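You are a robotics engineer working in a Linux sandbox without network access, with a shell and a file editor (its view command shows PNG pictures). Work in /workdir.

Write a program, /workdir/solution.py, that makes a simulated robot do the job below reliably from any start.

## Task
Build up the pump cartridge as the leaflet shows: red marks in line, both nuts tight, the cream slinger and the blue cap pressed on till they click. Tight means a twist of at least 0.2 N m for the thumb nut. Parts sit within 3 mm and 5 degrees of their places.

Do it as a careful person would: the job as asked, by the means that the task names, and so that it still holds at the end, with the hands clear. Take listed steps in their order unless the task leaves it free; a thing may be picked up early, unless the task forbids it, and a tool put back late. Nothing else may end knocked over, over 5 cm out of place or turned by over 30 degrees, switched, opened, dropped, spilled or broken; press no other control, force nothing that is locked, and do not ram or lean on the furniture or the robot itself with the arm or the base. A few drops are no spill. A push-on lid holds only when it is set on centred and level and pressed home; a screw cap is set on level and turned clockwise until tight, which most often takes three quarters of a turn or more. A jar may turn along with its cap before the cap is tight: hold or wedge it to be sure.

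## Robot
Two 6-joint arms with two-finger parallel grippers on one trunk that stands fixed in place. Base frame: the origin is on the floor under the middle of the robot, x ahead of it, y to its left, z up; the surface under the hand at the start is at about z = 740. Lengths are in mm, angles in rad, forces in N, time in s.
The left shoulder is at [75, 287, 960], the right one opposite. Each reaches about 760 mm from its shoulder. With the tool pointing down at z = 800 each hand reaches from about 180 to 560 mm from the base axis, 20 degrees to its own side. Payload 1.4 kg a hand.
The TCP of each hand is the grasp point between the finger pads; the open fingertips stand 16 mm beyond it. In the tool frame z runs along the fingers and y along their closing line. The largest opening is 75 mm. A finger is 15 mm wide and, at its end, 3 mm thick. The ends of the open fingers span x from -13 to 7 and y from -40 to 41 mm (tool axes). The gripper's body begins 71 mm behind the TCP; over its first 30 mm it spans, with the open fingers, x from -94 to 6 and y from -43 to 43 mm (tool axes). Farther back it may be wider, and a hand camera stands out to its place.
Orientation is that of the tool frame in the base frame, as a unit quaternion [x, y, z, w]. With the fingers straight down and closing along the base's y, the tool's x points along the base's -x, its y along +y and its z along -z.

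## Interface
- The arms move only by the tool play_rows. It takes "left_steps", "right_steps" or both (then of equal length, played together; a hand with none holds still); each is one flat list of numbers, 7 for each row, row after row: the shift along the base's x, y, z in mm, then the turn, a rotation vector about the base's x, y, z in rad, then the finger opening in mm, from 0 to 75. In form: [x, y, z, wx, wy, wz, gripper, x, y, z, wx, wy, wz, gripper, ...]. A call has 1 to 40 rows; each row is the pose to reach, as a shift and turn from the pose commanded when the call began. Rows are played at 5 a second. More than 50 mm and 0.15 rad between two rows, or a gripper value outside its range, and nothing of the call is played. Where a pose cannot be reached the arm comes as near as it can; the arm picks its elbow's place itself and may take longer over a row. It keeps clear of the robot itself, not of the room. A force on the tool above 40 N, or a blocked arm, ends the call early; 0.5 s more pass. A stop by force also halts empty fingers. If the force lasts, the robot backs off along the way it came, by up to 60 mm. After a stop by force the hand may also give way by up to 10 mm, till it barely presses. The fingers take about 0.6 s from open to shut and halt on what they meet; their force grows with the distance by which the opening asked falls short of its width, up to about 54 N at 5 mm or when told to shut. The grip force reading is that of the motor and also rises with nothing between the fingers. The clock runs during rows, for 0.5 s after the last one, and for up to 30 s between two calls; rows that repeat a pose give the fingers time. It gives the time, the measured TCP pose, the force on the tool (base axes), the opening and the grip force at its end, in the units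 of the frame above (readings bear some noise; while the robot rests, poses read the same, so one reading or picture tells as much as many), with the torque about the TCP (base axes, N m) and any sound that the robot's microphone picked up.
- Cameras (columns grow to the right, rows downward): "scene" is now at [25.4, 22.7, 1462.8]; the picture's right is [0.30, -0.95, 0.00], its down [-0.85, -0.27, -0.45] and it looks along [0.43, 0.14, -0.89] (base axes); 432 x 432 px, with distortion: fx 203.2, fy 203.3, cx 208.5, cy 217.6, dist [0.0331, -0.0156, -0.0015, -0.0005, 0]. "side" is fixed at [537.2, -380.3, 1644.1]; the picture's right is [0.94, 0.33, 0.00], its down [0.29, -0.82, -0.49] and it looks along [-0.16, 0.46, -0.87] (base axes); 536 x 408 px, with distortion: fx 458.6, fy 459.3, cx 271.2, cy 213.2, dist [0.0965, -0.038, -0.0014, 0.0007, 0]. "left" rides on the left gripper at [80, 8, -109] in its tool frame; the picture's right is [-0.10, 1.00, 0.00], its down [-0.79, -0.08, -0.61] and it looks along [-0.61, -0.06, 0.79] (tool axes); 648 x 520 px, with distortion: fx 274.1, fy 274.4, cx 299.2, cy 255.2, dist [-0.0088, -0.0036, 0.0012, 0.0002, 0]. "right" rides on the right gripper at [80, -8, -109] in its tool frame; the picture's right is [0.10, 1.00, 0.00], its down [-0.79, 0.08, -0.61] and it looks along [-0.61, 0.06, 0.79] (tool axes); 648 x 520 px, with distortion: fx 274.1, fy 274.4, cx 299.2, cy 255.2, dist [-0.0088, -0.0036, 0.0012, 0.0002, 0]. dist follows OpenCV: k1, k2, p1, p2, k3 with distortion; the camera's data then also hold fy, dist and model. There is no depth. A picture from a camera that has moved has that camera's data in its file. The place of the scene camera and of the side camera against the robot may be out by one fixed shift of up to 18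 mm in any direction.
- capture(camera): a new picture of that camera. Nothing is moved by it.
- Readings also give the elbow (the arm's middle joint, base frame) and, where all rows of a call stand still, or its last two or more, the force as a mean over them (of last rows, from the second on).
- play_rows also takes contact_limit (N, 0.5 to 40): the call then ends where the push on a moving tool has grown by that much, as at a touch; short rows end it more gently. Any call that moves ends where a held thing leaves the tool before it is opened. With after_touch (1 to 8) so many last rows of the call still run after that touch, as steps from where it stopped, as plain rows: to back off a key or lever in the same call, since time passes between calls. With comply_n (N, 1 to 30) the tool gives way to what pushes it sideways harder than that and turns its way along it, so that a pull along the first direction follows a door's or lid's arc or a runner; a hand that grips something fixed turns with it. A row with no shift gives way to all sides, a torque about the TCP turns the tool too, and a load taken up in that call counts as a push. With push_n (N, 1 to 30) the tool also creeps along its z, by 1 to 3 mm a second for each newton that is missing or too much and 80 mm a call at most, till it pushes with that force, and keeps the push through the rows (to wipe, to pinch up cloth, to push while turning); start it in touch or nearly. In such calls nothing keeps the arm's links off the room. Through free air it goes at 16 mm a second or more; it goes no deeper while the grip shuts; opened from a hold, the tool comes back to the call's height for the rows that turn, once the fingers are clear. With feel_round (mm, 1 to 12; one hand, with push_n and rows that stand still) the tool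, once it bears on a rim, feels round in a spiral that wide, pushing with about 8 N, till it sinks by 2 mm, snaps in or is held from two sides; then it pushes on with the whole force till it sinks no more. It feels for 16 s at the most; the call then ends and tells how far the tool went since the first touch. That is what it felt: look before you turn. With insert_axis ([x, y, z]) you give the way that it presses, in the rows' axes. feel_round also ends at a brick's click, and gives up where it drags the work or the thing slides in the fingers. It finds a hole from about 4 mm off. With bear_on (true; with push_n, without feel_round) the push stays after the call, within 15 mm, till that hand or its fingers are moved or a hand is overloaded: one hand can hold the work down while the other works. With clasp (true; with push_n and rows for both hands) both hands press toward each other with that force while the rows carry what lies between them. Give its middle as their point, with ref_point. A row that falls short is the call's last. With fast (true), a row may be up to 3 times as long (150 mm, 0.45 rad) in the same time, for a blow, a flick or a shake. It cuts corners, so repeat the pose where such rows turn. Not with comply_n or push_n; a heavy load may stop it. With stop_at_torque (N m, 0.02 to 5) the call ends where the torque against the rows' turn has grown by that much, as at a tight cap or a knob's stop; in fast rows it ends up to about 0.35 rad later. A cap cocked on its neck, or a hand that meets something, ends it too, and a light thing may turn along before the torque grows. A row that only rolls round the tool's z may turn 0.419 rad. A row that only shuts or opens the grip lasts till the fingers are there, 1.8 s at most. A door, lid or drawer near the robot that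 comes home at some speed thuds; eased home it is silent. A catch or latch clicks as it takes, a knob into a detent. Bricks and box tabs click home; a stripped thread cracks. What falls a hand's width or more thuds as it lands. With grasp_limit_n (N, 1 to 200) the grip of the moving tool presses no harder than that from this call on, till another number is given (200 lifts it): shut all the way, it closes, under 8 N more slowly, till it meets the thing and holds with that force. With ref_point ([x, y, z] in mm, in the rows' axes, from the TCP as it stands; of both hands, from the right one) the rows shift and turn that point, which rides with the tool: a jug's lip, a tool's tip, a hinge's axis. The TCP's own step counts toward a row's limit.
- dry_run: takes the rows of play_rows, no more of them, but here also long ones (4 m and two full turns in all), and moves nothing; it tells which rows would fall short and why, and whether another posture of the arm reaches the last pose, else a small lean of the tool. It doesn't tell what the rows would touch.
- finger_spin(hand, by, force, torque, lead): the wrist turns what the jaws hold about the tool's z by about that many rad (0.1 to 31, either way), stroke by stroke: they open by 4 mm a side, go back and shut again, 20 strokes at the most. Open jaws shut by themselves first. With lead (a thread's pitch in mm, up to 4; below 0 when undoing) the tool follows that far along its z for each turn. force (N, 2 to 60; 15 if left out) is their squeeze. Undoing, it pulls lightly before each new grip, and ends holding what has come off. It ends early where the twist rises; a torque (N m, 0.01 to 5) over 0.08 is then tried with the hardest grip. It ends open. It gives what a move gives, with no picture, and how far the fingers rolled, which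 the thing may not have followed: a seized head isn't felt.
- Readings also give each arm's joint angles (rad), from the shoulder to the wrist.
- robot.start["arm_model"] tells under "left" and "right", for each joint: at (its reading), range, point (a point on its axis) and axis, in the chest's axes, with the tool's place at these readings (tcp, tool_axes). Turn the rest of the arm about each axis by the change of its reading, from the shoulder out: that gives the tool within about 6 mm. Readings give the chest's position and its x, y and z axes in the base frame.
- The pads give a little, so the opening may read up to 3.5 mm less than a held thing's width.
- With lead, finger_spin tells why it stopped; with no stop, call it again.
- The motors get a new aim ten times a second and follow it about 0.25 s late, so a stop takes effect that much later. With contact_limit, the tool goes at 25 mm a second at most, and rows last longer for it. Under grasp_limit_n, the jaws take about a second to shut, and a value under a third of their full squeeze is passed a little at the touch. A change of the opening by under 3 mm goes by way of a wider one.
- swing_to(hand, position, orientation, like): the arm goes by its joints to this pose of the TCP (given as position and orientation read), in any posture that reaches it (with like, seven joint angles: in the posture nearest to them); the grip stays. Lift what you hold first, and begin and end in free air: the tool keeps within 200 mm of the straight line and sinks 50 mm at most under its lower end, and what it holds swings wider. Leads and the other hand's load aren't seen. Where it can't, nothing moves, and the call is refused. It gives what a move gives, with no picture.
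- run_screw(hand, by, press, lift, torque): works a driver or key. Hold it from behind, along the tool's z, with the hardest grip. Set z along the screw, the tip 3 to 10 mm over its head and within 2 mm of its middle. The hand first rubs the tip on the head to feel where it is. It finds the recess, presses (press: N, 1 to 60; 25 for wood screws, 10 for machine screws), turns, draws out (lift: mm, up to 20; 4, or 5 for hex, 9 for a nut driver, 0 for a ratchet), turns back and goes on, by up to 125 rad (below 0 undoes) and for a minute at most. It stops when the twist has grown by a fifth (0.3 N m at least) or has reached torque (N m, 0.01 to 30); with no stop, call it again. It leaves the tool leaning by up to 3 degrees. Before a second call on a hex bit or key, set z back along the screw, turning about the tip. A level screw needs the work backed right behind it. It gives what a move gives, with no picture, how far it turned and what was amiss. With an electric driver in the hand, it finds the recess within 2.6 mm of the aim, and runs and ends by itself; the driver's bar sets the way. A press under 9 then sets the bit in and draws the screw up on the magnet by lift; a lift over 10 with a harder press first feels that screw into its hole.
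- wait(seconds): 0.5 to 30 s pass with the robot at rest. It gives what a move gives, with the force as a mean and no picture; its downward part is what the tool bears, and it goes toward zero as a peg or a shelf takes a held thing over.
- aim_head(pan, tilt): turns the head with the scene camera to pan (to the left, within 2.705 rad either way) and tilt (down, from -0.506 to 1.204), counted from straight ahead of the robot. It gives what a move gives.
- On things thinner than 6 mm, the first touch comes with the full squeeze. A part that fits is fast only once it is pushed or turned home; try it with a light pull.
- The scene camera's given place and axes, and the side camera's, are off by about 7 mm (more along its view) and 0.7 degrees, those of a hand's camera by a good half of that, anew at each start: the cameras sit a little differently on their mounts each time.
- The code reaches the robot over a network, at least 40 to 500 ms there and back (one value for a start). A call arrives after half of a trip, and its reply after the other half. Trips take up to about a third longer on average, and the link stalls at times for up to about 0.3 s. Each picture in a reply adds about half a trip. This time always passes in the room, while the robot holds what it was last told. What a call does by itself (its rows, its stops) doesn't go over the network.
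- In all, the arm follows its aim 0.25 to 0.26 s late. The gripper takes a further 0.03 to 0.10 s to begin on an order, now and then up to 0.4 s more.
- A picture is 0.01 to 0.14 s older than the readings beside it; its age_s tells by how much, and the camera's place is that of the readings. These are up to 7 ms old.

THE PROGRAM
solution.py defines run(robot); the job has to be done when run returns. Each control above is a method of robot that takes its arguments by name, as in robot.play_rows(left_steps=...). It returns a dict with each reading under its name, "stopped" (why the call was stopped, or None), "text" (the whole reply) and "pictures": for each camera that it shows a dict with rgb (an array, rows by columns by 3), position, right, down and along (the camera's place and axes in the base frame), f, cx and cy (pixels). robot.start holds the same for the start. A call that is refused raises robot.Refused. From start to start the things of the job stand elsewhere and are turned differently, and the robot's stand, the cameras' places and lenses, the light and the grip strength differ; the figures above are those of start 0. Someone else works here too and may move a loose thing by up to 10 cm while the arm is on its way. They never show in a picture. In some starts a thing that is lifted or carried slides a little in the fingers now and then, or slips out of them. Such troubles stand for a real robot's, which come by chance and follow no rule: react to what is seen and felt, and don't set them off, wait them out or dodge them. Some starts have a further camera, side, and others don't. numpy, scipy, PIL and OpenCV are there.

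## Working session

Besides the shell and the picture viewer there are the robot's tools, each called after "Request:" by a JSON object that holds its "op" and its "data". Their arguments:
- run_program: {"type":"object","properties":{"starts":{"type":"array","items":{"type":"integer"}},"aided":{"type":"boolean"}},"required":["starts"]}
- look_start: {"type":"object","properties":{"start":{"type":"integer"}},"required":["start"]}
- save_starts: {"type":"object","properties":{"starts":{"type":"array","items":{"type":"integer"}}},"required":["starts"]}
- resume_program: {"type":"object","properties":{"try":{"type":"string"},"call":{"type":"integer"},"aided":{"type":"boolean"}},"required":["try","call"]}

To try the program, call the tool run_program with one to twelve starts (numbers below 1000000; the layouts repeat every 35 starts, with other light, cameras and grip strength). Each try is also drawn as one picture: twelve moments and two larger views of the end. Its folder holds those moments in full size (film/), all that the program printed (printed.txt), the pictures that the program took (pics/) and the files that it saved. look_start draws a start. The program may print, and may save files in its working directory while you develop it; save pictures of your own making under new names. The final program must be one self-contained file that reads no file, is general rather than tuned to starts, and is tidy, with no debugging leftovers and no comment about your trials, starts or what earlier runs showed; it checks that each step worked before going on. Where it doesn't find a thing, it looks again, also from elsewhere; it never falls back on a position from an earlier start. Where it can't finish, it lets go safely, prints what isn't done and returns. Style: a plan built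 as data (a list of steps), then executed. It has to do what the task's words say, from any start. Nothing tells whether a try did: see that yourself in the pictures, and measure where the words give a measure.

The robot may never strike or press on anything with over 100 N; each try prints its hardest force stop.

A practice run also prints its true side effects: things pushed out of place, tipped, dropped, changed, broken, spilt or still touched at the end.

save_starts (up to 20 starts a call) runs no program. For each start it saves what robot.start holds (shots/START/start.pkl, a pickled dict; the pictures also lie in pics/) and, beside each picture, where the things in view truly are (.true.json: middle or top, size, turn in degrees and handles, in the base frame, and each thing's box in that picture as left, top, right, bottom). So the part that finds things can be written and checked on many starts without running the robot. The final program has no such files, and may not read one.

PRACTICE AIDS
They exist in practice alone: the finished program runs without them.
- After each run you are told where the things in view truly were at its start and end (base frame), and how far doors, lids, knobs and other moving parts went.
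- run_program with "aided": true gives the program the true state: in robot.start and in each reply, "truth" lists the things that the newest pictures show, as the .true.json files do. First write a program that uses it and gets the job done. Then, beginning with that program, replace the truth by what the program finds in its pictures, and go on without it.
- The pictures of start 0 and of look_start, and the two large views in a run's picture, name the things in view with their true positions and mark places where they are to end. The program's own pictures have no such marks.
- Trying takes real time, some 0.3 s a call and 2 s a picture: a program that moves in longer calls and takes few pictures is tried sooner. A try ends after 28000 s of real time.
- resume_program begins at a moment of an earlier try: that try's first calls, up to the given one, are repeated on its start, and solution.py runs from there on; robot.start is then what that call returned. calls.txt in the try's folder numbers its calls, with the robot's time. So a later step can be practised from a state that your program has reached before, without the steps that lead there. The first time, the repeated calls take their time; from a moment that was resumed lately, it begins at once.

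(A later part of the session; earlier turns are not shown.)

```bash
cd /workdir; mkdir -p dev v; cat > dev/mont.py <<'E'
import cv2,numpy as np,sys
def mont(files,cols,out,scale=1.0,crop=None,labels=None,interp=cv2.INTER_CUBIC):
    ims=[]
    for i,f in enumerate(files):
        im=cv2.imread(f) if isinstance(f,str) else f
        if crop: im=im[crop[1]:crop[3],crop[0]:crop[2]]
        im=cv2.resize(im,None,fx=scale,fy=scale,interpolation=interp if scale>1 else cv2.INTER_AREA)
        if labels: cv2.putText(im,str(labels[i]),(3,14),0,0.5,(0,255,0),1)
        ims.append(im)
    h=max(i.shape[0] for i in ims);w=max(i.shape[1] for i in ims)
    rows=(len(ims)+cols-1)//cols
    M=np.zeros((h*rows,w*cols,3),np.uint8)
    for k,im in enumerate(ims):
        M[(k//cols)*h:(k//cols)*h+im.shape[0],(k%cols)*w:(k%cols)*w+im.shape[1]]=im
    cv2.imwrite(out,M)
E
python3 - <<'E'
import sys;sys.path.insert(0,'dev')
from mont import *
mont([f'shots/{i}/pics/000_side.png' for i in range(9)],3,'v/side_a.png',labels=range(9))
mont([f'shots/{i}/pics/000_side.png' for i in range(9,18)],3,'v/side_b.png',labels=range(9,18))
mont([f'shots/0/pics/000_side.png'],1,'v/side_0.png',3)
import json
for s in list(range(37))+[70]:
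    T={}
    for c in ['side','scene','left','right']:
        for t in json.load(open(f'shots/{s}/pics/000_{c}.true.json'))['things']:
            T[(t['name'],tuple(t['centre']))]=t
    print(s,' | '.join(f"{t['name'].replace('stator ring','SR').replace('cartridge ','')} {t['centre'][0]:.0f},{t['centre'][1]:.0f},{t['foot_top_z'][0]:.0f} y{t['yaw']:.0f}"+(f" T{t['tilt']}" if t['tilt'] else '') for t in T.values()))
E
```

```text
0 stand 396,71,740 y-15 | thick SR 267,303,755 y-92 | middle plate 440,534,738 y21 T13 | thin SR 281,512,738 y-12 T14 | end cover 402,312,755 y-94 | tall rotor 585,510,740 y71 | short rotor 502,404,755 y86 | long vane 298,-101,749 y-93 | short vane 619,-187,740 y14 | dowel pin 363,-105,746 y-93 | clamp washer 357,-215,762 y-93 | long vane 295,-156,749 y-93 | short vane 224,-186,740 y10 | dowel pin 360,-160,746 y-93 | clamp washer 354,-269,762 y-93 | bearing bush 262,91,740 y19
1 stand 566,100,740 y-79 | thick SR 415,207,740 y-163 | middle plate 506,481,755 y80 | thin SR 557,375,755 y14 | end cover 617,547,738 y-122 T15 | tall rotor 545,248,740 y37 | short rotor 663,397,740 y-85 | long vane 381,-90,749 y-90 | short vane 598,-9,740 y108 | dowel pin 446,-90,746 y-90 | clamp washer 446,-200,762 y-90 | long vane 381,-145,749 y-90 | short vane 449,93,740 y159 | dowel pin 446,-145,746 y-90 | clamp washer 446,-255,762 y-90 | bearing bush 311,-194,740 y-18
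2 stand 438,153,740 y136 | thick SR 596,451,740 y-22 | middle plate 409,546,755 y-97 | thin SR 297,455,755 y46 | end cover 392,411,755 y-97 | tall rotor 501,286,740 y-96 | short rotor 385,290,740 y123 | long vane 331,-40,749 y-90 | short vane 289,63,740 y74 | dowel pin 396,-40,746 y-90 | clamp washer 396,-150,762 y-90 | long vane 331,-95,749 y-90 | short vane 369,-265,740 y19 | dowel pin 396,-95,746 y-90 | clamp washer 396,-205,762 y-90 | bearing bush 275,-283,740 y-170
3 stand 561,158,740 y-72 | thick SR 328,357,738 y-173 T14 | middle plate 637,591,740 y111 T18 | thin SR 410,207,740 y134 | end cover 342,523,755 y-178 | tall rotor 686,453,740 y-153 | short rotor 371,606,755 y-179 | long vane 381,-40,749 y-90 | short vane 685,-11,740 y99 | dowel pin 446,-40,746 y-90 | clamp washer 446,-150,762 y-90 | long vane 381,-95,749 y-90 | short vane 338,74,740 y178 | dowel pin 446,-95,746 y-90 | clamp washer 446,-205,762 y-90 | bearing bush 347,113,740 y-149
4 stand 603,111,740 y69 | thick SR 416,378,755 y92 | middle plate 726,581,738 y-179 T12 | thin SR 564,603,739 y93 T16 | end cover 426,508,755 y-1 | tall rotor 686,378,728 y-146 T34 | short rotor 555,478,755 y108 | long vane 431,-40,749 y-90 | short vane 478,195,740 y-126 | dowel pin 496,-40,746 y-90 | clamp washer 496,-150,762 y-90 | long vane 431,-95,749 y-90 | short vane 444,-339,740 y79 | dowel pin 496,-95,746 y-90 | clamp washer 496,-205,762 y-90 | bearing bush 675,245,740 y-106
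5 stand 524,233,740 y179 | thick SR 364,132,740 y27 | middle plate 514,560,755 y96 | thin SR 379,549,755 y40 | end cover 499,394,755 y-88 | tall rotor 621,98,740 y-82 | short rotor 598,586,755 y84 | long vane 381,-40,749 y-90 | short vane 440,-294,740 y70 | dowel pin 446,-40,746 y-90 | clamp washer 446,-150,762 y-90 | long vane 381,-95,749 y-90 | short vane 320,-106,740 y-3 | dowel pin 446,-95,746 y-90 | clamp washer 446,-205,762 y-90 | bearing bush 445,43,740 y-110
6 stand 496,224,740 y-7 | thick SR 392,455,755 y-87 | middle plate 399,560,755 y177 | thin SR 338,314,740 y-138 | end cover 593,399,737 y-145 T19 | tall rotor 472,678,729 y56 T33 | short rotor 582,537,755 y-40 | long vane 381,10,749 y-90 | short vane 542,95,740 y-87 | dowel pin 446,10,746 y-90 | clamp washer 446,-100,762 y-90 | long vane 381,-45,749 y-90 | short vane 538,-283,740 y-23 | dowel pin 446,-45,746 y-90 | clamp washer 446,-155,762 y-90 | bearing bush 489,-312,740 y129
7 stand 631,74,740 y80 | thick SR 403,140,740 y-24 | middle plate 691,437,739 y9 T10 | thin SR 356,554,739 y40 T17 | end cover 418,298,755 y-82 | tall rotor 635,209,740 y-176 | short rotor 595,428,755 y92 | long vane 431,-90,749 y-90 | short vane 453,-379,740 y-125 | dowel pin 496,-90,746 y-90 | clamp washer 496,-200,762 y-90 | long vane 431,-145,749 y-90 | short vane 504,-358,740 y0 | dowel pin 496,-145,746 y-90 | clamp washer 496,-255,762 y-90 | bearing bush 595,-356,740 y175
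8 stand 478,135,740 y-112 | thick SR 362,346,755 y14 | middle plate 352,513,755 y15 | thin SR 252,616,739 y105 T10 | end cover 483,358,755 y4 | tall rotor 273,158,740 y-154 | short rotor 204,354,736 y135 T29 | long vane 280,-36,749 y-86 | short vane 354,-342,740 y-145 | dowel pin 345,-32,746 y-86 | clamp washer 352,-142,762 y-86 | long vane 284,-91,749 y-86 | short vane 255,-258,740 y139 | dowel pin 349,-87,746 y-86 | clamp washer 356,-197,762 y-86 | bearing bush 207,-152,740 y83
9 stand 524,35,740 y15 | thick SR 275,302,755 y163 | middle plate 326,552,738 y44 T12 | thin SR 296,444,755 y-4 | end cover 571,491,740 y92 T17 | tall rotor 671,376,740 y6 | short rotor 468,460,755 y-113 | long vane 331,-90,749 y-90 | short vane 428,145,740 y-101 | dowel pin 396,-90,746 y-90 | clamp washer 396,-200,762 y-90 | long vane 331,-145,749 y-90 | short vane 237,12,740 y110 | dowel pin 396,-145,746 y-90 | clamp washer 396,-255,762 y-90 | bearing bush 625,-174,740 y106
10 stand 526,184,740 y-84 | thick SR 305,540,738 y-81 T13 | middle plate 379,256,740 y140 | thin SR 434,614,755 y117 | end cover 423,469,755 y-177 | tall rotor 643,223,740 y-137 | short rotor 668,534,722 y-155 T119 | long vane 381,-40,749 y-90 | short vane 559,41,740 y-118 | dowel pin 446,-40,746 y-90 | clamp washer 446,-150,762 y-90 | long vane 381,-95,749 y-90 | short vane 580,-295,740 y-74 | dowel pin 446,-95,746 y-90 | clamp washer 446,-205,762 y-90 | bearing bush 502,38,740 y89
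11 stand 558,165,740 y171 | thick SR 370,303,740 y172 | middle plate 394,613,755 y-86 | thin SR 347,464,755 y-128 | end cover 510,535,755 y94 | tall rotor 566,296,740 y7 | short rotor 612,502,755 y141 | long vane 381,10,749 y-90 | short vane 434,107,740 y34 | dowel pin 446,10,746 y-90 | clamp washer 446,-100,762 y-90 | long vane 381,-45,749 y-90 | short vane 608,77,740 y-114 | dowel pin 446,-45,746 y-90 | clamp washer 446,-155,762 y-90 | bearing bush 644,61,740 y85
12 stand 498,97,740 y-16 | thick SR 351,348,755 y41 | middle plate 406,529,755 y-22 | thin SR 279,570,739 y-57 T12 | end cover 589,439,739 y-84 T13 | tall rotor 580,556,731 y34 T32 | short rotor 491,423,755 y19 | long vane 346,-82,749 y-92 | short vane 401,-10,740 y-113 | dowel pin 411,-85,746 y-92 | clamp washer 407,-195,762 y-92 | long vane 344,-137,749 y-92 | short vane 290,115,740 y-135 | dowel pin 409,-140,746 y-92 | clamp washer 404,-250,762 y-92 | bearing bush 264,-275,740 y119
13 stand 419,189,740 y-179 | thick SR 565,560,755 y22 | middle plate 393,517,755 y-148 | thin SR 263,591,740 y-90 T17 | end cover 340,399,755 y0 | tall rotor 292,228,740 y38 | short rotor 549,375,755 y-106 | long vane 331,-40,749 y-90 | short vane 665,-174,740 y52 | dowel pin 396,-40,746 y-90 | clamp washer 396,-150,762 y-90 | long vane 331,-95,749 y-90 | short vane 489,96,740 y65 | dowel pin 396,-95,746 y-90 | clamp washer 396,-205,762 y-90 | bearing bush 263,-6,740 y147
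14 stand 616,75,740 y178 | thick SR 405,385,755 y174 | middle plate 541,402,755 y173 | thin SR 627,497,755 y166 | end cover 390,212,740 y93 | tall rotor 533,206,740 y6 | short rotor 519,312,755 y148 | long vane 431,-90,749 y-90 | short vane 349,-174,740 y90 | dowel pin 496,-90,746 y-90 | clamp washer 496,-200,762 y-90 | long vane 431,-145,749 y-90 | short vane 716,-90,740 y-54 | dowel pin 496,-145,746 y-90 | clamp washer 496,-255,762 y-90 | bearing bush 483,112,740 y8
15 stand 611,284,740 y8 | thick SR 411,299,740 y162 | middle plate 672,474,740 y80 T24 | thin SR 424,623,755 y173 | end cover 475,176,740 y93 | tall rotor 566,763,740 y54 | short rotor 473,388,739 y-17 T29 | long vane 431,60,749 y-90 | short vane 566,191,740 y-50 | dowel pin 496,60,746 y-90 | clamp washer 496,-50,762 y-90 | long vane 431,5,749 y-90 | short vane 356,84,740 y-142 | dowel pin 496,5,746 y-90 | clamp washer 496,-105,762 y-90 | bearing bush 452,-191,740 y41
16 stand 520,303,740 y80 | thick SR 388,350,740 y116 | middle plate 392,633,755 y29 | thin SR 625,676,739 y171 T10 | end cover 357,506,755 y-122 | tall rotor 609,169,740 y6 | short rotor 257,650,740 y-172 | long vane 331,60,749 y-90 | short vane 427,240,740 y129 | dowel pin 396,60,746 y-90 | clamp washer 396,-50,762 y-90 | long vane 331,5,749 y-90 | short vane 617,-135,740 y127 | dowel pin 396,5,746 y-90 | clamp washer 396,-105,762 y-90 | bearing bush 633,-98,740 y-78
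17 stand 471,264,740 y8 | thick SR 298,222,740 y-93 | middle plate 407,652,755 y106 | thin SR 257,586,740 y-83 T16 | end cover 529,471,755 y-99 | tall rotor 283,484,730 y-3 T32 | short rotor 580,612,736 y-34 T32 | long vane 331,10,749 y-90 | short vane 412,137,740 y-27 | dowel pin 396,10,746 y-90 | clamp washer 396,-100,762 y-90 | long vane 331,-45,749 y-90 | short vane 267,-203,740 y175 | dowel pin 396,-45,746 y-90 | clamp washer 396,-155,762 y-90 | bearing bush 261,-79,740 y-12
18 stand 594,178,740 y-133 | thick SR 404,578,738 y-117 T18 | middle plate 397,456,755 y-157 | thin SR 615,620,740 y-92 T10 | end cover 390,255,740 y-122 | tall rotor 506,665,740 y-69 | short rotor 646,443,755 y-85 | long vane 449,-41,749 y-91 | short vane 396,86,740 y-111 | dowel pin 514,-43,746 y-91 | clamp washer 512,-153,762 y-91 | long vane 448,-96,749 y-91 | short vane 429,116,740 y170 | dowel pin 513,-98,746 y-91 | clamp washer 511,-208,762 y-91 | bearing bush 524,-342,740 y-121
19 stand 566,117,740 y52 | thick SR 394,255,738 y142 T13 | middle plate 524,515,755 y172 | thin SR 526,378,755 y-88 | end cover 396,97,740 y-65 | tall rotor 673,542,731 y11 T32 | short rotor 430,352,755 y71 | long vane 381,-90,749 y-90 | short vane 410,-325,740 y151 | dowel pin 446,-90,746 y-90 | clamp washer 446,-200,762 y-90 | long vane 381,-145,749 y-90 | short vane 303,-126,740 y-29 | dowel pin 446,-145,746 y-90 | clamp washer 446,-255,762 y-90 | bearing bush 313,-238,740 y-14
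20 stand 404,194,740 y84 | thick SR 302,403,755 y-27 | middle plate 623,568,740 y76 | thin SR 265,648,740 y84 T18 | end cover 492,638,755 y88 | tall rotor 540,342,740 y58 | short rotor 412,611,755 y-121 | long vane 331,10,749 y-90 | short vane 449,-270,740 y124 | dowel pin 396,10,746 y-90 | clamp washer 396,-100,762 y-90 | long vane 331,-45,749 y-90 | short vane 479,-275,740 y150 | dowel pin 396,-45,746 y-90 | clamp washer 396,-155,762 y-90 | bearing bush 336,312,740 y-19
21 stand 517,111,740 y-1 | thick SR 293,309,755 y169 | middle plate 511,557,739 y83 T14 | thin SR 325,461,755 y13 | end cover 540,304,755 y-134 | tall rotor 578,403,729 y-32 T33 | short rotor 416,237,740 y102 | long vane 331,-90,749 y-90 | short vane 251,-320,740 y-86 | dowel pin 396,-90,746 y-90 | clamp washer 396,-200,762 y-90 | long vane 331,-145,749 y-90 | short vane 256,-137,740 y25 | dowel pin 396,-145,746 y-90 | clamp washer 396,-255,762 y-90 | bearing bush 387,-378,740 y23
22 stand 392,139,740 y105 | thick SR 416,515,755 y30 | middle plate 670,542,740 y-40 T17 | thin SR 587,271,755 y-82 | end cover 496,342,755 y-99 | tall rotor 302,417,740 y150 | short rotor 550,483,755 y110 | long vane 381,-90,749 y-90 | short vane 608,-29,740 y151 | dowel pin 446,-90,746 y-90 | clamp washer 446,-200,762 y-90 | long vane 381,-145,749 y-90 | short vane 319,-101,740 y-167 | dowel pin 446,-145,746 y-90 | clamp washer 446,-255,762 y-90 | bearing bush 520,71,740 y-10
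23 stand 424,97,740 y-147 | thick SR 621,380,755 y-156 | middle plate 639,630,740 y-105 T11 | thin SR 482,516,755 y-149 | end cover 591,208,740 y-47 | tall rotor 467,262,740 y32 | short rotor 713,606,740 y50 | long vane 431,-40,749 y-90 | short vane 520,-310,740 y105 | dowel pin 496,-40,746 y-90 | clamp washer 496,-150,762 y-90 | long vane 431,-95,749 y-90 | short vane 442,-283,740 y-94 | dowel pin 496,-95,746 y-90 | clamp washer 496,-205,762 y-90 | bearing bush 682,89,740 y128
24 stand 369,189,740 y-3 | thick SR 536,184,740 y119 | middle plate 435,522,755 y-67 | thin SR 324,528,755 y-116 | end cover 625,503,739 y145 T9 | tall rotor 594,330,731 y-2 T32 | short rotor 256,320,740 y99 | long vane 331,-90,749 y-90 | short vane 263,-131,740 y-80 | dowel pin 396,-90,746 y-90 | clamp washer 396,-200,762 y-90 | long vane 331,-145,749 y-90 | short vane 615,-245,740 y-78 | dowel pin 396,-145,746 y-90 | clamp washer 396,-255,762 y-90 | bearing bush 307,55,740 y-123
25 stand 274,170,740 y-6 | thick SR 256,300,740 y-12 | middle plate 445,618,739 y-109 T10 | thin SR 290,570,755 y-97 | end cover 490,174,740 y6 | tall rotor 425,85,740 y-174 | short rotor 487,424,755 y23 | long vane 281,-40,749 y-90 | short vane 517,104,740 y136 | dowel pin 346,-40,746 y-90 | clamp washer 346,-150,762 y-90 | long vane 281,-95,749 y-90 | short vane 539,-152,740 y116 | dowel pin 346,-95,746 y-90 | clamp washer 346,-205,762 y-90 | bearing bush 389,166,740 y-127
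26 stand 341,77,740 y7 | thick SR 239,262,740 y150 T17 | middle plate 492,545,755 y154 | thin SR 259,560,738 y71 T16 | end cover 484,421,755 y-38 | tall rotor 529,195,740 y-118 | short rotor 259,452,755 y41 | long vane 281,-90,749 y-90 | short vane 455,24,740 y-54 | dowel pin 346,-90,746 y-90 | clamp washer 346,-200,762 y-90 | long vane 281,-145,749 y-90 | short vane 206,-96,740 y100 | dowel pin 346,-145,746 y-90 | clamp washer 346,-255,762 y-90 | bearing bush 460,163,740 y79
27 stand 515,203,740 y107 | thick SR 421,558,755 y-36 | middle plate 436,702,739 y4 T12 | thin SR 628,650,740 y-17 T19 | end cover 467,378,740 y171 T18 | tall rotor 332,320,740 y137 | short rotor 636,561,737 y-32 T27 | long vane 381,10,749 y-90 | short vane 507,88,740 y158 | dowel pin 446,10,746 y-90 | clamp washer 446,-100,762 y-90 | long vane 381,-45,749 y-90 | short vane 621,142,740 y-31 | dowel pin 446,-45,746 y-90 | clamp washer 446,-155,762 y-90 | bearing bush 308,110,740 y13
28 stand 360,192,740 y-80 | thick SR 267,331,740 y-172 | middle plate 413,686,740 y172 | thin SR 279,665,739 y73 T14 | end cover 415,464,755 y-95 | tall rotor 501,340,740 y-112 | short rotor 522,554,755 y25 | long vane 281,10,749 y-90 | short vane 366,-268,740 y82 | dowel pin 346,10,746 y-90 | clamp washer 346,-100,762 y-90 | long vane 281,-45,749 y-90 | short vane 531,-255,740 y-62 | dowel pin 346,-45,746 y-90 | clamp washer 346,-155,762 y-90 | bearing bush 229,201,740 y-81
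29 stand 447,36,740 y-177 | thick SR 387,184,740 y-73 | middle plate 523,559,740 y0 T16 | thin SR 375,573,740 y-99 T10 | end cover 465,337,755 y-91 | tall rotor 667,147,740 y178 | short rotor 679,429,740 y-1 | long vane 381,-90,749 y-90 | short vane 322,64,740 y153 | dowel pin 446,-90,746 y-90 | clamp washer 446,-200,762 y-90 | long vane 381,-145,749 y-90 | short vane 292,-92,740 y-161 | dowel pin 446,-145,746 y-90 | clamp washer 446,-255,762 y-90 | bearing bush 301,182,740 y-112
30 stand 491,149,740 y-93 | thick SR 335,151,740 y112 | middle plate 434,375,755 y-87 | thin SR 279,469,738 y-31 T15 | end cover 344,300,755 y107 | tall rotor 524,573,740 y-82 | short rotor 615,421,740 y-177 | long vane 331,-90,749 y-90 | short vane 669,-343,740 y-106 | dowel pin 396,-90,746 y-90 | clamp washer 396,-200,762 y-90 | long vane 331,-145,749 y-90 | short vane 267,-49,740 y175 | dowel pin 396,-145,746 y-90 | clamp washer 396,-255,762 y-90 | bearing bush 566,-13,740 y-88
31 stand 606,229,740 y-9 | thick SR 483,385,755 y-12 | middle plate 659,637,740 y-7 | thin SR 490,543,755 y-113 | end cover 384,238,740 y143 | tall rotor 695,348,731 y-13 T32 | short rotor 350,363,740 y82 | long vane 431,-40,749 y-90 | short vane 455,144,740 y-23 | dowel pin 496,-40,746 y-90 | clamp washer 496,-150,762 y-90 | long vane 431,-95,749 y-90 | short vane 548,96,740 y-5 | dowel pin 496,-95,746 y-90 | clamp washer 496,-205,762 y-90 | bearing bush 652,-319,740 y126
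32 stand 427,248,740 y104 | thick SR 310,450,755 y156 | middle plate 397,624,755 y-147 | thin SR 275,573,738 y-96 T23 | end cover 522,508,755 y48 | tall rotor 553,321,740 y79 | short rotor 572,614,738 y-75 T37 | long vane 354,21,749 y-94 | short vane 253,233,740 y-32 | dowel pin 418,16,746 y-94 | clamp washer 410,-94,762 y-94 | long vane 350,-34,749 y-94 | short vane 336,89,740 y108 T90 | dowel pin 414,-39,746 y-94 | clamp washer 406,-148,762 y-94 | bearing bush 644,-137,740 y-97
33 stand 408,150,740 y-145 | thick SR 350,463,755 y158 | middle plate 487,590,740 y159 | thin SR 334,577,739 y159 T12 | end cover 549,341,755 y173 | tall rotor 549,191,740 y-141 | short rotor 658,488,740 y65 | long vane 386,-120,749 y-87 | dowel pin 451,-117,746 y-87 | clamp washer 456,-227,762 y-87 | long vane 388,-175,749 y-87 | short vane 369,-362,740 y125 | dowel pin 453,-172,746 y-87 | clamp washer 458,-281,762 y-87 | bearing bush 534,9,740 y36 | exhaust valve 449,-25,740 y-110
34 stand 524,68,740 y125 | thick SR 343,443,755 y91 | middle plate 344,570,740 y-2 | thin SR 629,449,740 y23 | end cover 354,202,740 y-134 | tall rotor 592,207,740 y163 | short rotor 479,311,755 y-104 | long vane 331,-90,749 y-90 | short vane 252,-338,740 y130 | dowel pin 396,-90,746 y-90 | clamp washer 396,-200,762 y-90 | long vane 331,-145,749 y-90 | short vane 647,-334,740 y58 | dowel pin 396,-145,746 y-90 | clamp washer 396,-255,762 y-90 | bearing bush 260,-251,740 y-63
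35 stand 396,71,740 y-15 | thick SR 267,303,755 y-92 | middle plate 440,534,738 y21 T13 | thin SR 281,512,738 y-12 T14 | end cover 402,312,755 y-94 | tall rotor 585,510,740 y71 | short rotor 502,404,755 y86 | long vane 298,-101,749 y-93 | short vane 619,-187,740 y14 | dowel pin 363,-105,746 y-93 | clamp washer 357,-215,762 y-93 | long vane 295,-156,749 y-93 | short vane 224,-186,740 y10 | dowel pin 360,-160,746 y-93 | clamp washer 354,-269,762 y-93 | bearing bush 262,91,740 y19
36 stand 566,100,740 y-79 | thick SR 415,207,740 y-163 | middle plate 506,481,755 y80 | thin SR 557,375,755 y14 | end cover 617,547,738 y-122 T15 | tall rotor 545,248,740 y37 | short rotor 663,397,740 y-85 | long vane 381,-90,749 y-90 | short vane 598,-9,740 y108 | dowel pin 446,-90,746 y-90 | clamp washer 446,-200,762 y-90 | long vane 381,-145,749 y-90 | short vane 449,93,740 y159 | dowel pin 446,-145,746 y-90 | clamp washer 446,-255,762 y-90 | bearing bush 311,-194,740 y-18
70 stand 396,71,740 y-15 | thick SR 267,303,755 y-92 | middle plate 440,534,738 y21 T13 | thin SR 280,512,738 y-12 T14 | end cover 402,312,755 y-94 | tall rotor 585,510,740 y71 | short rotor 502,404,755 y86 | long vane 298,-101,749 y-93 | short vane 619,-186,740 y14 | dowel pin 363,-105,746 y-93 | clamp washer 357,-214,762 y-93 | long vane 295,-156,749 y-93 | short vane 224,-185,740 y10 | dowel pin 360,-159,746 y-93 | clamp washer 355,-269,762 y-93 | bearing bush 262,91,740 y19
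```

View /workdir/v/side_a.png

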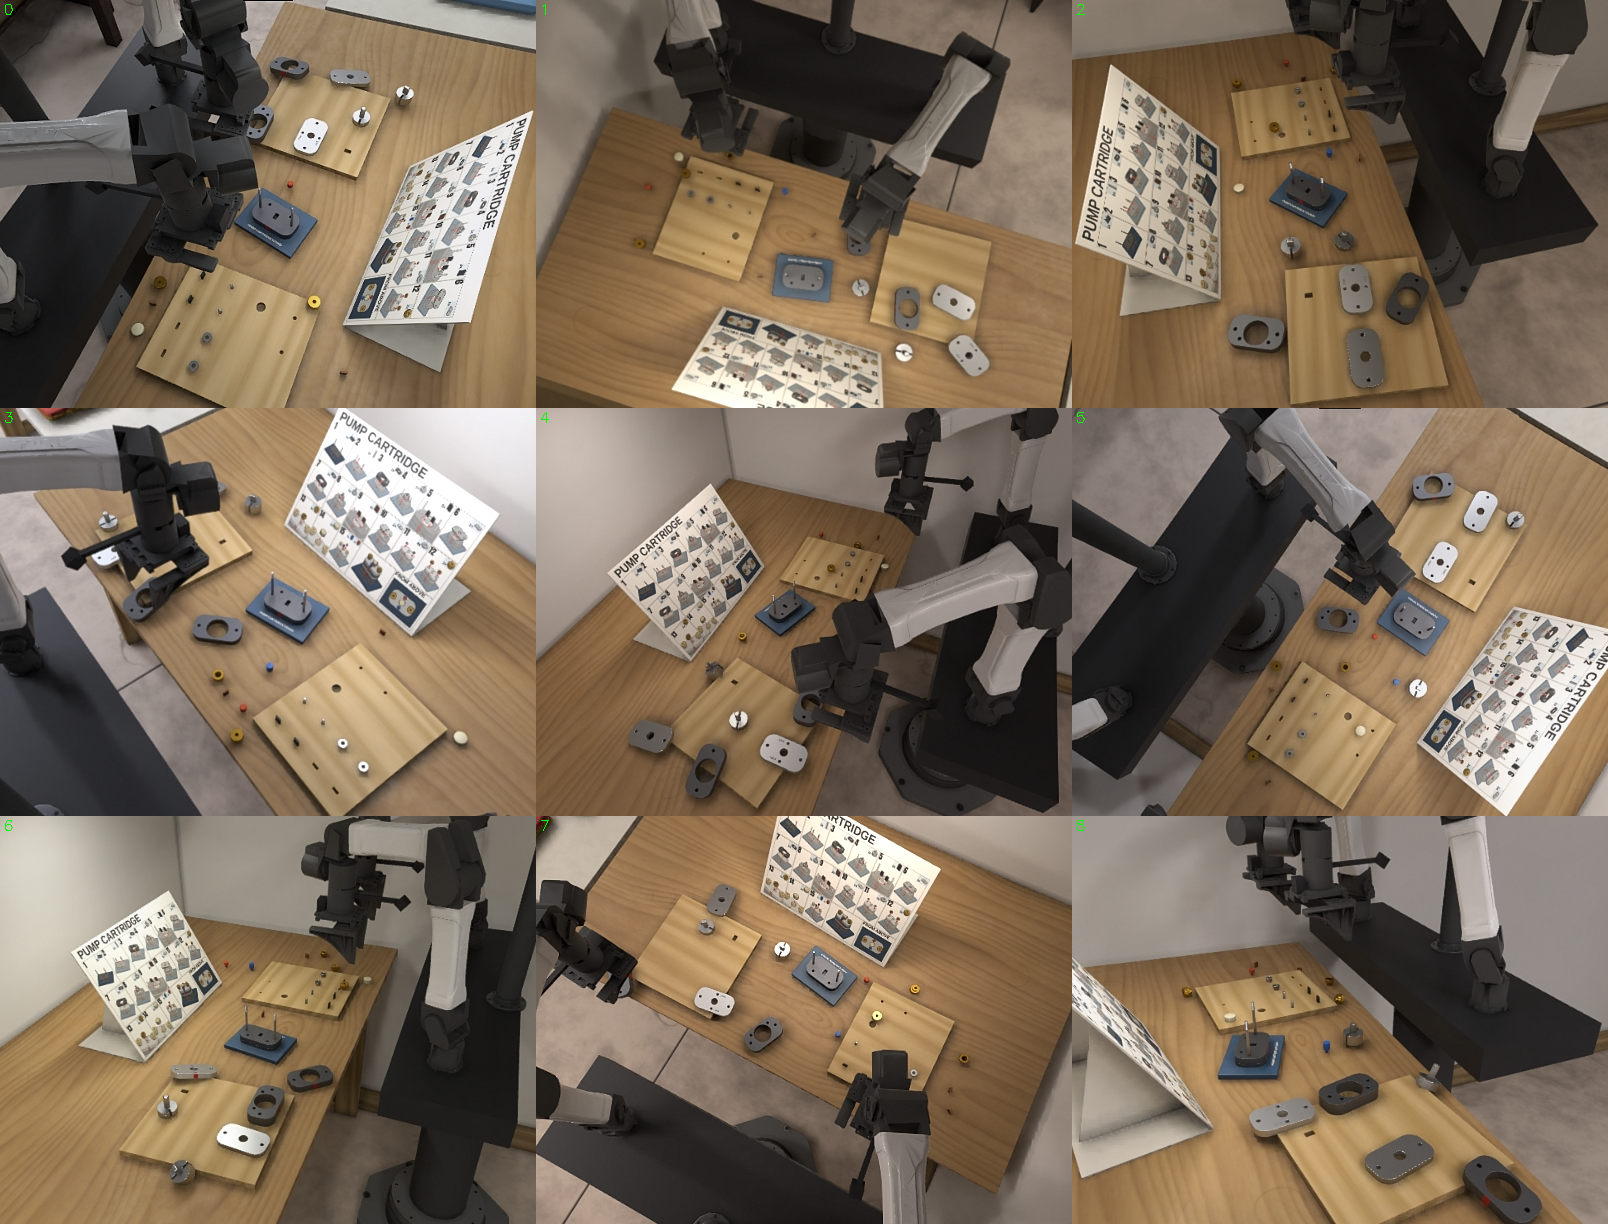

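View /workdir/v/side_0.png

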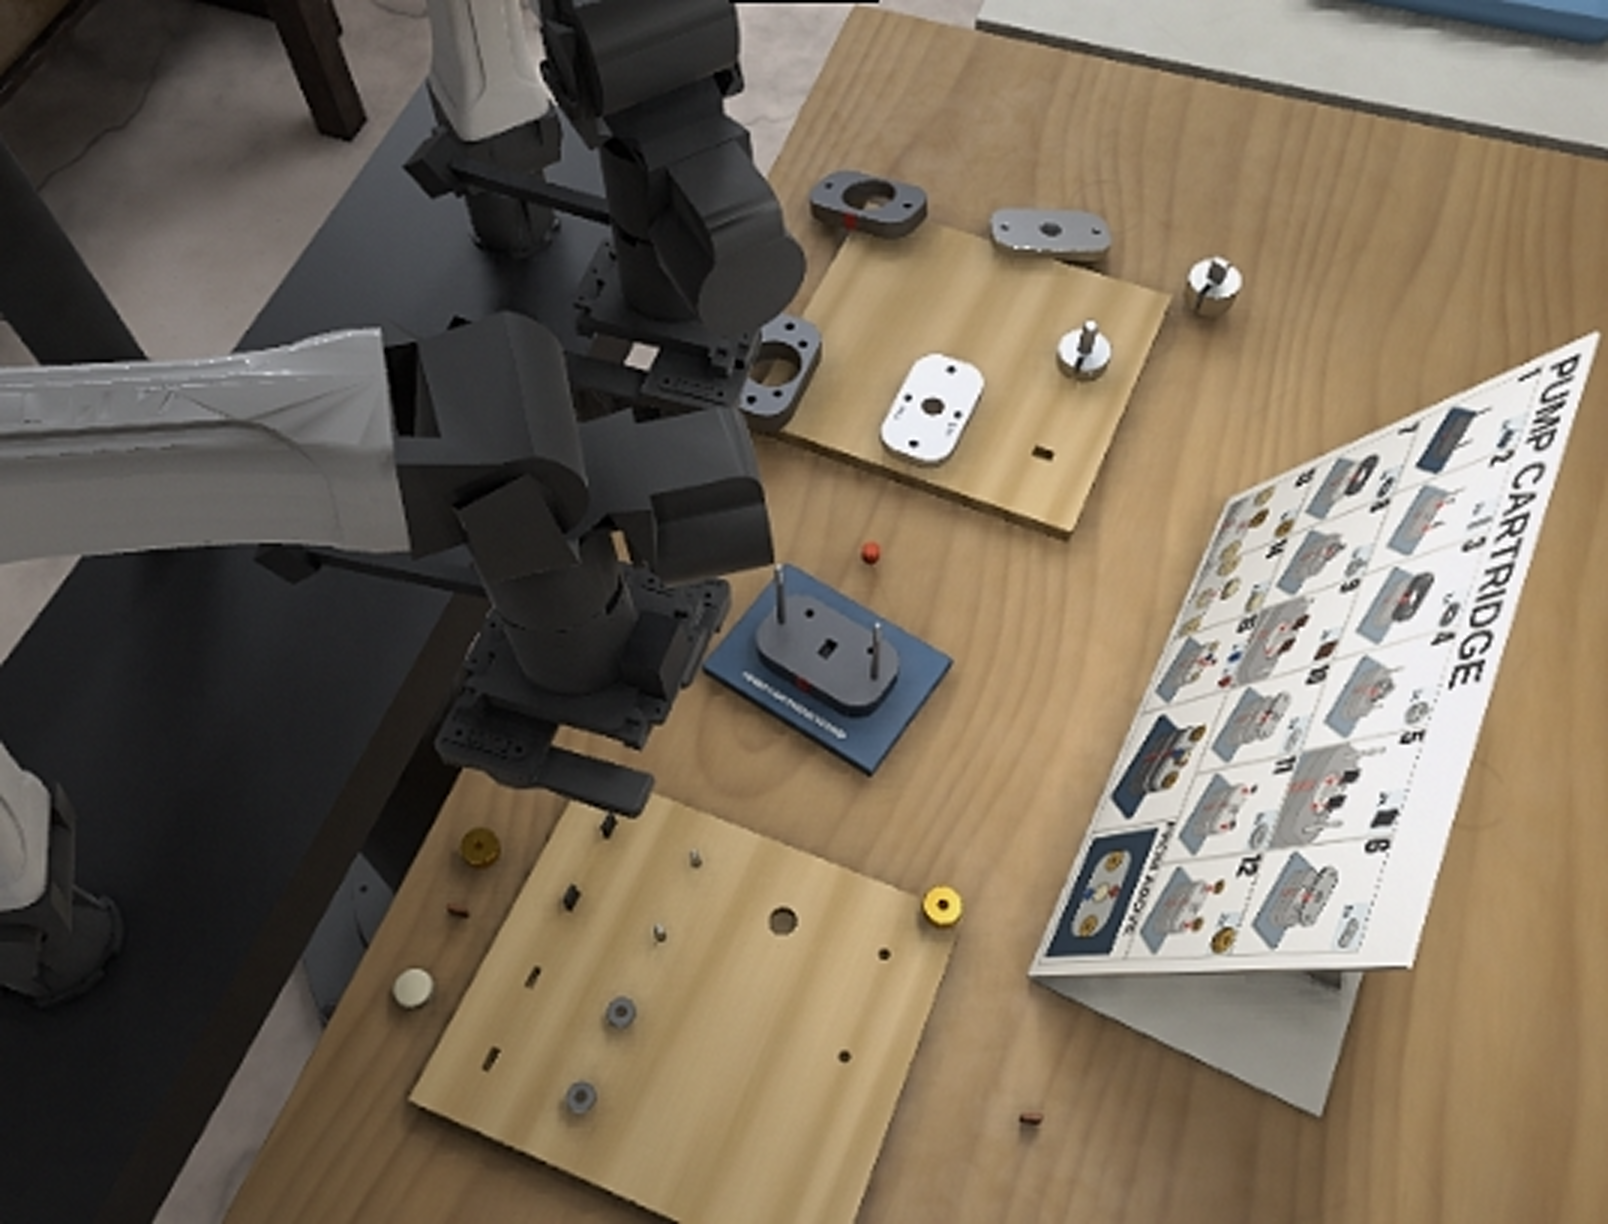

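```bash
cd /workdir; cat > solution.py <<'E'
import numpy as np, os, time, pickle
from scipy.spatial.transform import Rotation as Rot
def run(robot):
    print(os.getcwd(), os.listdir('.'), os.path.exists('/workdir/dev'), os.cpu_count())
    s=robot.start
    print(s.get('truth'))
    def rows(d,w,g,n):
        return [float(v) for i in range(1,n+1) for v in list(np.array(d)*i/n)+list(np.array(w)*i/n)+[g]]
    t=time.time()
    r=robot.play_rows(right_steps=rows([0,-150,0],[0,0,0],75,6))
    print(time.time()-t, r['text'], list(r['pictures'])); t=time.time()
    r=robot.play_rows(left_steps=rows([300,0,0],[0,-1.0,0],75,12))
    print(time.time()-t, r['text'], list(r['pictures'])); t=time.time()
    r=robot.capture(camera='left')
    print(time.time()-t, r['text'], list(r['pictures']), r.get('truth')); t=time.time()
    for d in ([60,-80,0],[0,100,0],[0,100,0],[-20,0,-70],[0,-100,0],[0,-100,0]):
        r=robot.play_rows(left_steps=rows(d,[0,0,0],75,5))
        print(time.time()-t, r['left_position']); t=time.time()
        r=robot.capture(camera='left')
        print(time.time()-t); t=time.time()
E
```

```text
(no output)
```

Request:
{"op": "run_program", "data": {"starts": [0], "aided": true}}

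```text
start 0: the program ran to its end; ended at 17 s after 15 calls; force stops 0; side effects: none; picture: runs/003_start0/film.png
truly, at the start (base frame, mm): cartridge stand middle [396.0, 71.0, 794.0], turned -15.0 degrees; thick stator ring middle [267.0, 303.0, 766.0], turned -92.0 degrees; middle plate middle [440.0, 534.0, 754.0], turned 21.0 degrees; thin stator ring middle [281.0, 512.0, 760.0], turned -12.0 degrees; end cover middle [402.0, 312.0, 761.0], turned -94.0 degrees; tall rotor middle [585.0, 510.0, 766.0], turned 71.0 degrees; short rotor middle [502.0, 404.0, 777.0], turned 86.0 degrees; long vane middle [298.0, -101.0, 760.0], turned -93.0 degrees; short vane middle [619.0, -187.0, 748.0], turned 14.0 degrees; dowel pin middle [363.0, -105.0, 759.0], turned -93.0 degrees; clamp washer middle [357.0, -215.0, 764.0], turned -93.0 degrees; long vane middle [295.0, -156.0, 760.0], turned -93.0 degrees; short vane middle [224.0, -186.0, 748.0], turned 10.0 degrees; dowel pin middle [360.0, -160.0, 759.0], turned -93.0 degrees; clamp washer middle [354.0, -269.0, 764.0], turned -93.0 degrees; bearing bush middle [262.0, 91.0, 748.0], turned 19.0 degrees
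truly, at the end (base frame, mm): cartridge stand middle [396.0, 71.0, 794.0], turned -15.0 degrees; thick stator ring middle [267.0, 303.0, 766.0], turned -92.0 degrees; middle plate middle [440.0, 534.0, 754.0], turned 21.0 degrees; thin stator ring middle [281.0, 512.0, 760.0], turned -12.0 degrees; end cover middle [402.0, 312.0, 761.0], turned -94.0 degrees; tall rotor middle [585.0, 510.0, 766.0], turned 71.0 degrees; short rotor middle [502.0, 404.0, 777.0], turned 86.0 degrees; long vane middle [298.0, -101.0, 760.0], turned -93.0 degrees; short vane middle [619.0, -187.0, 748.0], turned 14.0 degrees; dowel pin middle [363.0, -105.0, 759.0], turned -93.0 degrees; clamp washer middle [357.0, -215.0, 764.0], turned -93.0 degrees; long vane middle [295.0, -156.0, 760.0], turned -93.0 degrees; short vane middle [224.0, -186.0, 748.0], turned 10.0 degrees; dowel pin middle [360.0, -160.0, 759.0], turned -93.0 degrees; clamp washer middle [354.0, -269.0, 764.0], turned -93.0 degrees; bearing bush middle [262.0, 91.0, 748.0], turned 19.0 degrees
ot_top_z': [740.0, 847.0]}, {'name': 'thick stator ring', 'centre': [267.0, 303.0, 766.0], 'size': [104.0, 60.0, 22.0], 'yaw': -92.0, 'tilt': 0, 'foot_top_z': [755.0, 777.0]}, {'name': 'middle plate', 'centre': [440.0, 534.0, 754.0], 'size': [104.0, 60.0, 10.0], 'yaw': 21.0, 'tilt': 13, 'foot_top_z': [738.0, 770.0]}, {'name': 'thin stator ring', 'centre': [281.0, 512.0, 760.0], 'size': [104.0, 60.0, 16.0], 'yaw': -12.0, 'tilt': 14, 'foot_top_z': [738.0, 782.0]}, {'name': 'end cover', 'centre': [402.0, 312.0, 761.0], 'size': [104.0, 60.0, 12.0], 'yaw': -94.0, 'tilt': 0, 'foot_top_z': [755.0, 767.0]}, {'name': 'tall rotor', 'centre': [585.0, 510.0, 766.0], 'size': [41.0, 42.0, 52.0], 'yaw': 71.0, 'tilt': 0, 'foot_top_z': [740.0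, 792.0]}, {'name': 'short rotor', 'centre': [502.0, 404.0, 777.0], 'size': [41.0, 42.0, 44.0], 'yaw': 86.0, 'tilt': 0, 'foot_top_z': [755.0, 799.0]}, {'name': 'long vane', 'centre': [298.0, -101.0, 760.0], 'size': [13.0, 4.0, 21.0], 'yaw': -93.0, 'tilt': 0, 'foot_top_z': [749.0, 770.0]}, {'name': 'short vane', 'centre': [619.0, -187.0, 748.0], 'size': [13.0, 4.0, 15.0], 'yaw': 14.0, 'tilt': 0, 'foot_top_z': [740.0, 755.0]}, {'name': 'dowel pin', 'centre': [363.0, -105.0, 759.0], 'size': [6.0, 6.0, 26.0], 'yaw': -93.0, 'tilt': 0, 'foot_top_z': [746.0, 772.0]}, {'name': 'clamp washer', 'centre': [357.0, -215.0, 764.0], 'size': [18.0, 18.0, 4.0], 'yaw': -93.0, 'tilt': 0, 'foot_top_z': [762.0, 766.0]}, {'name': 'long vane', 'centre': [295.0, -156.0, 760.0], 'size': [13.0, 4.0, 21.0], 'yaw': -93.0, 'tilt': 0, 'foot_top_z': [749.0, 770.0]}, {'name': 'short vane', 'centre': [224.0, -186.0, 748.0], 'size': [13.0, 4.0, 15.0], 'yaw': 10.0, 'tilt': 0, 'foot_top_z': [740.0, 755.0]}, {'name': 'dowel pin', 'centre': [360.0, -160.0, 759.0], 'size': [6.0, 6.0, 26.0], 'yaw': -93.0, 'tilt': 0, 'foot_top_z': [746.0, 772.0]}, {'name': 'clamp washer', 'centre': [354.0, -269.0, 764.0], 'size': [18.0, 18.0, 4.0], 'yaw': -93.0, 'tilt': 0, 'foot_top_z': [762.0, 766.0]}, {'name': 'bearing bush', 'centre': [262.0, 91.0, 748.0], 'size': [24.0, 24.0, 17.0], 'yaw': 19.0, 'tilt': 0, 'foot_top_z': [740.0, 757.0]}]
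0.7448461055755615 [617.3, 7.8, 1006.7]
0.6011154651641846
0.7458610534667969 [617.6, 106.4, 1000.4]
0.5892989635467529
0.709519624710083 [618.7, 206.8, 1002.1]
0.7316246032714844
0.7540686130523682 [598.5, 208.7, 935.9]
0.6195757389068604
0.7711672782897949 [596.3, 108.0, 937.4]
0.6151554584503174
0.7215514183044434 [597.9, 7.2, 937.4]
0.7280187606811523
```

```bash
cd /workdir; ls -R runs/003_start0; cut -c1-300 runs/003_start0/printed.txt | head -90; cat runs/003_start0/calls.txt | cut -c1-200
```

```text
runs/003_start0:
calls.txt
film
film.png
pics
printed.txt
solution.py

runs/003_start0/film:
00_0s.png
01_0s.png
02_5s.png
03_5s.png
04_5s.png
05_11s.png
06_11s.png
07_17s.png
08_17s.png
09_17s.png
10_17s.png
11_17s.png

runs/003_start0/pics:
000_left.json
000_left.png
000_right.json
000_right.png
000_scene.json
000_scene.png
000_side.json
000_side.png
003_left.json
003_left.png
006_left.json
006_left.png
008_left.json
008_left.png
011_left.json
011_left.png
013_left.json
013_left.png
015_left.json
015_left.png
018_left.json
018_left.png
/workdir/runs/003_start0 ['.link', 'solution.py', 'printed.txt', 'pics'] True 2
[{'name': 'cartridge stand', 'centre': [396.0, 71.0, 794.0], 'size': [150.0, 110.0, 108.0], 'yaw': -15.0, 'tilt': 0, 'foot_top_z': [740.0, 847.0]}, {'name': 'thick stator ring', 'centre': [267.0, 303.0, 766.0], 'size': [104.0, 60.0, 22.0], 'yaw': -92.0, 'tilt': 0, 'foot_top_z': [755.0, 777.0]}, {'na
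0.7271766662597656 time_s: 1.8
left_position: [257.8, 86.9, 1004.8]
left_orientation: [0.002, 1.0, -0.003, -0.002]
left_force: [0.0, 0.4, 0.5]
left_wrist_torque: [-0.02, -0.01, 0.0]
left_opening: 75.1
left_gripper_force: 0.1
left_joint angles: [0.719, 0.194, 0.0, 1.513, 1.433, 1.564, 0.716]
left_elbow: [115.1, 251.6, 1218.3]
right_position: [302.5, -285.2, 997.0]
right_orientation: [-0.001, 1.0, -0.003, -0.007]
right_force: [1.8, 1.2, 0.5]
right_wrist_torque: [0.01, 0.03, -0.07]
right_opening: 74.7
right_gripper_force: 0.1
right_joint angles: [0.054, 0.072, 0.0, 1.688, 1.398, 1.576, 0.052]
right_elbow: [98.6, -297.5, 1221.7]
right joints allow a turn about the tool's z of: [2.094, -2.269]
chest position: [0.0, -0.3, 960.0]
chest axes: [[1.0, 0.0, 0.0], [0.0, 1.0, 0.0], [0.0, 0.0, 1.0]]
head pan, tilt: [0.309, 1.1] []
1.118600845336914 time_s: 4.9
left_position: [553.9, 85.2, 1008.1]
left_orientation: [0.005, 0.879, -0.003, 0.477]
left_force: [-4.7, 1.8, -1.2]
left_wrist_torque: [0.0, 0.02, -0.01]
left_opening: 75.1
left_gripper_force: 0.1
left_joint angles: [0.513, 0.403, 0.0, 1.499, 0.305, 1.984, 0.29]
left_elbow: [169.2, 240.1, 1201.4]
right_position: [302.6, -285.4, 996.9]
right_orientation: [-0.001, 1.0, -0.003, -0.007]
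right_force: [1.3, 0.2, -0.7]
right_wrist_torque: [-0.03, 0.0, -0.01]
right_opening: 74.7
right_gripper_force: 0.1
right_joint angles: [0.054, 0.072, 0.0, 1.688, 1.398, 1.576, 0.052]
right_elbow: [98.6, -297.5, 1221.7]
left joints allow a turn about the tool's z of: [2.269, -1.745]
chest position: [0.0, -0.3, 960.0]
chest axes: [[1.0, 0.0, 0.0], [0.0, 1.0, 0.0], [0.0, 0.0, 1.0]]
head pan, tilt: [0.309, 1.1] []
0.7187411785125732 taken ['left'] [{'name': 'cartridge stand', 'centre': [396.0, 71.0, 794.0], 'size': [150.0, 110.0, 108.0], 'yaw': -15.0, 'tilt': 0, 'foot_top_z': [740.0, 847.0]}, {'name': 'thick stator ring', 'centre': [267.0, 303.0, 766.0], 'size': [104.0, 60.0, 22.0], 'yaw': -92.0, 'tilt': 0, '
0.7448461055755615 [617.3, 7.8, 1006.7]
0.6011154651641846
0.7458610534667969 [617.6, 106.4, 1000.4]
0.5892989635467529
0.709519624710083 [618.7, 206.8, 1002.1]
0.7316246032714844
0.7540686130523682 [598.5, 208.7, 935.9]
0.6195757389068604
0.7711672782897949 [596.3, 108.0, 937.4]
0.6151554584503174
0.7215514183044434 [597.9, 7.2, 937.4]
0.7280187606811523
1 1.8 s play_rows
2 4.9 s play_rows
3 5.1 s capture
4 6.9 s play_rows
5 7.2 s capture
6 8.9 s play_rows
7 9.1 s capture
8 11.0 s play_rows
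9 11.1 s capture
10 12.9 s play_rows
11 13.1 s capture
12 14.8 s play_rows
13 15.0 s capture
14 16.8 s play_rows
15 16.9 s capture
```

View /workdir/runs/003_start0/film.png

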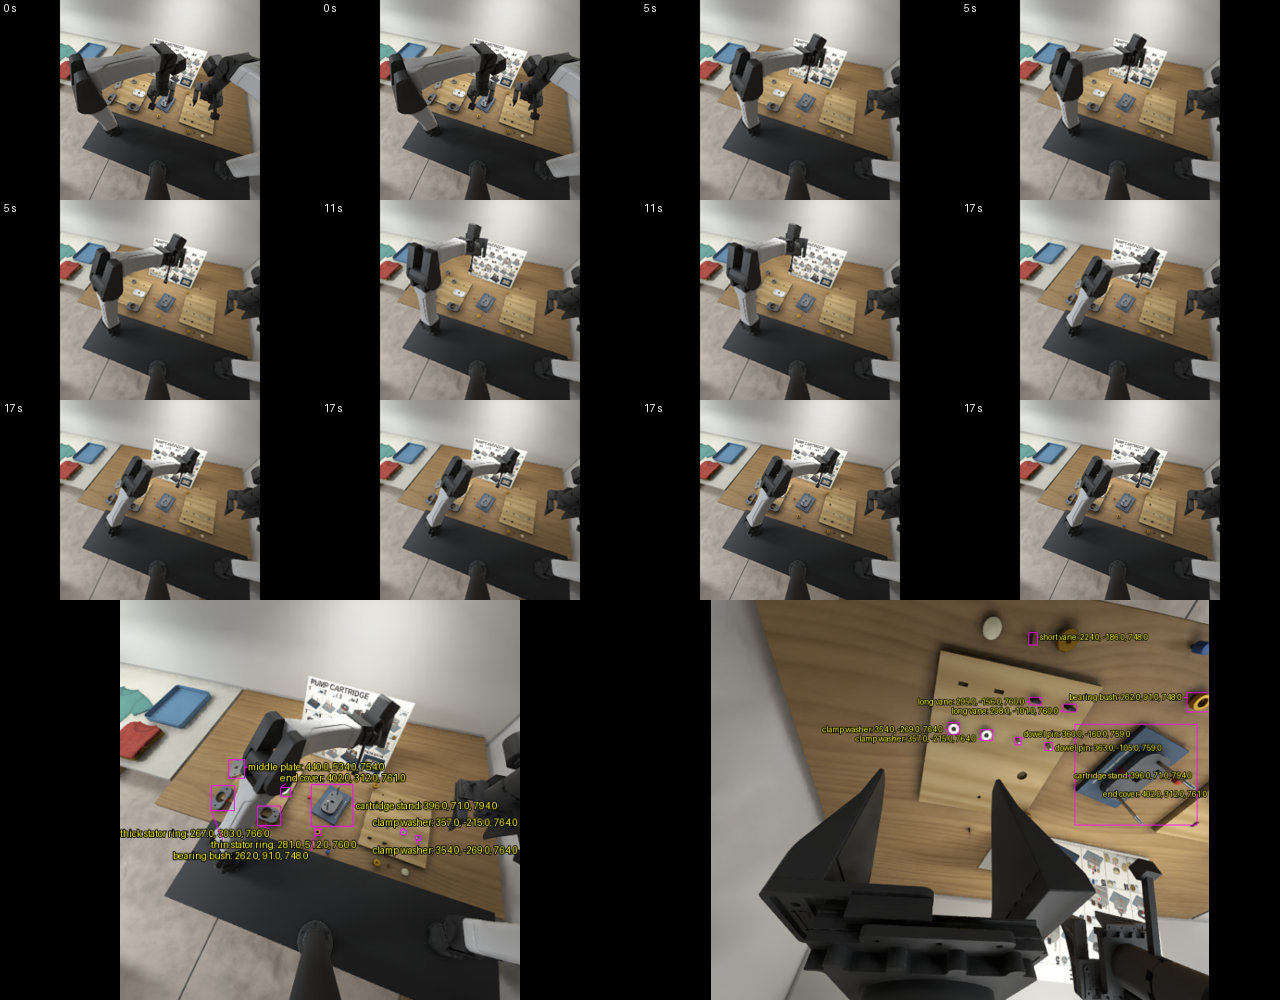

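```bash
cd /workdir; python3 - <<'E'
import sys;sys.path.insert(0,'dev')
from mont import *
mont([cv2.imread(f'runs/003_start0/pics/{i:03d}_left.png')[::-1,::-1].copy() for i in (6,8,11,13,15,18)],3,'v/a.png')
E
```

```text
(no output)
```

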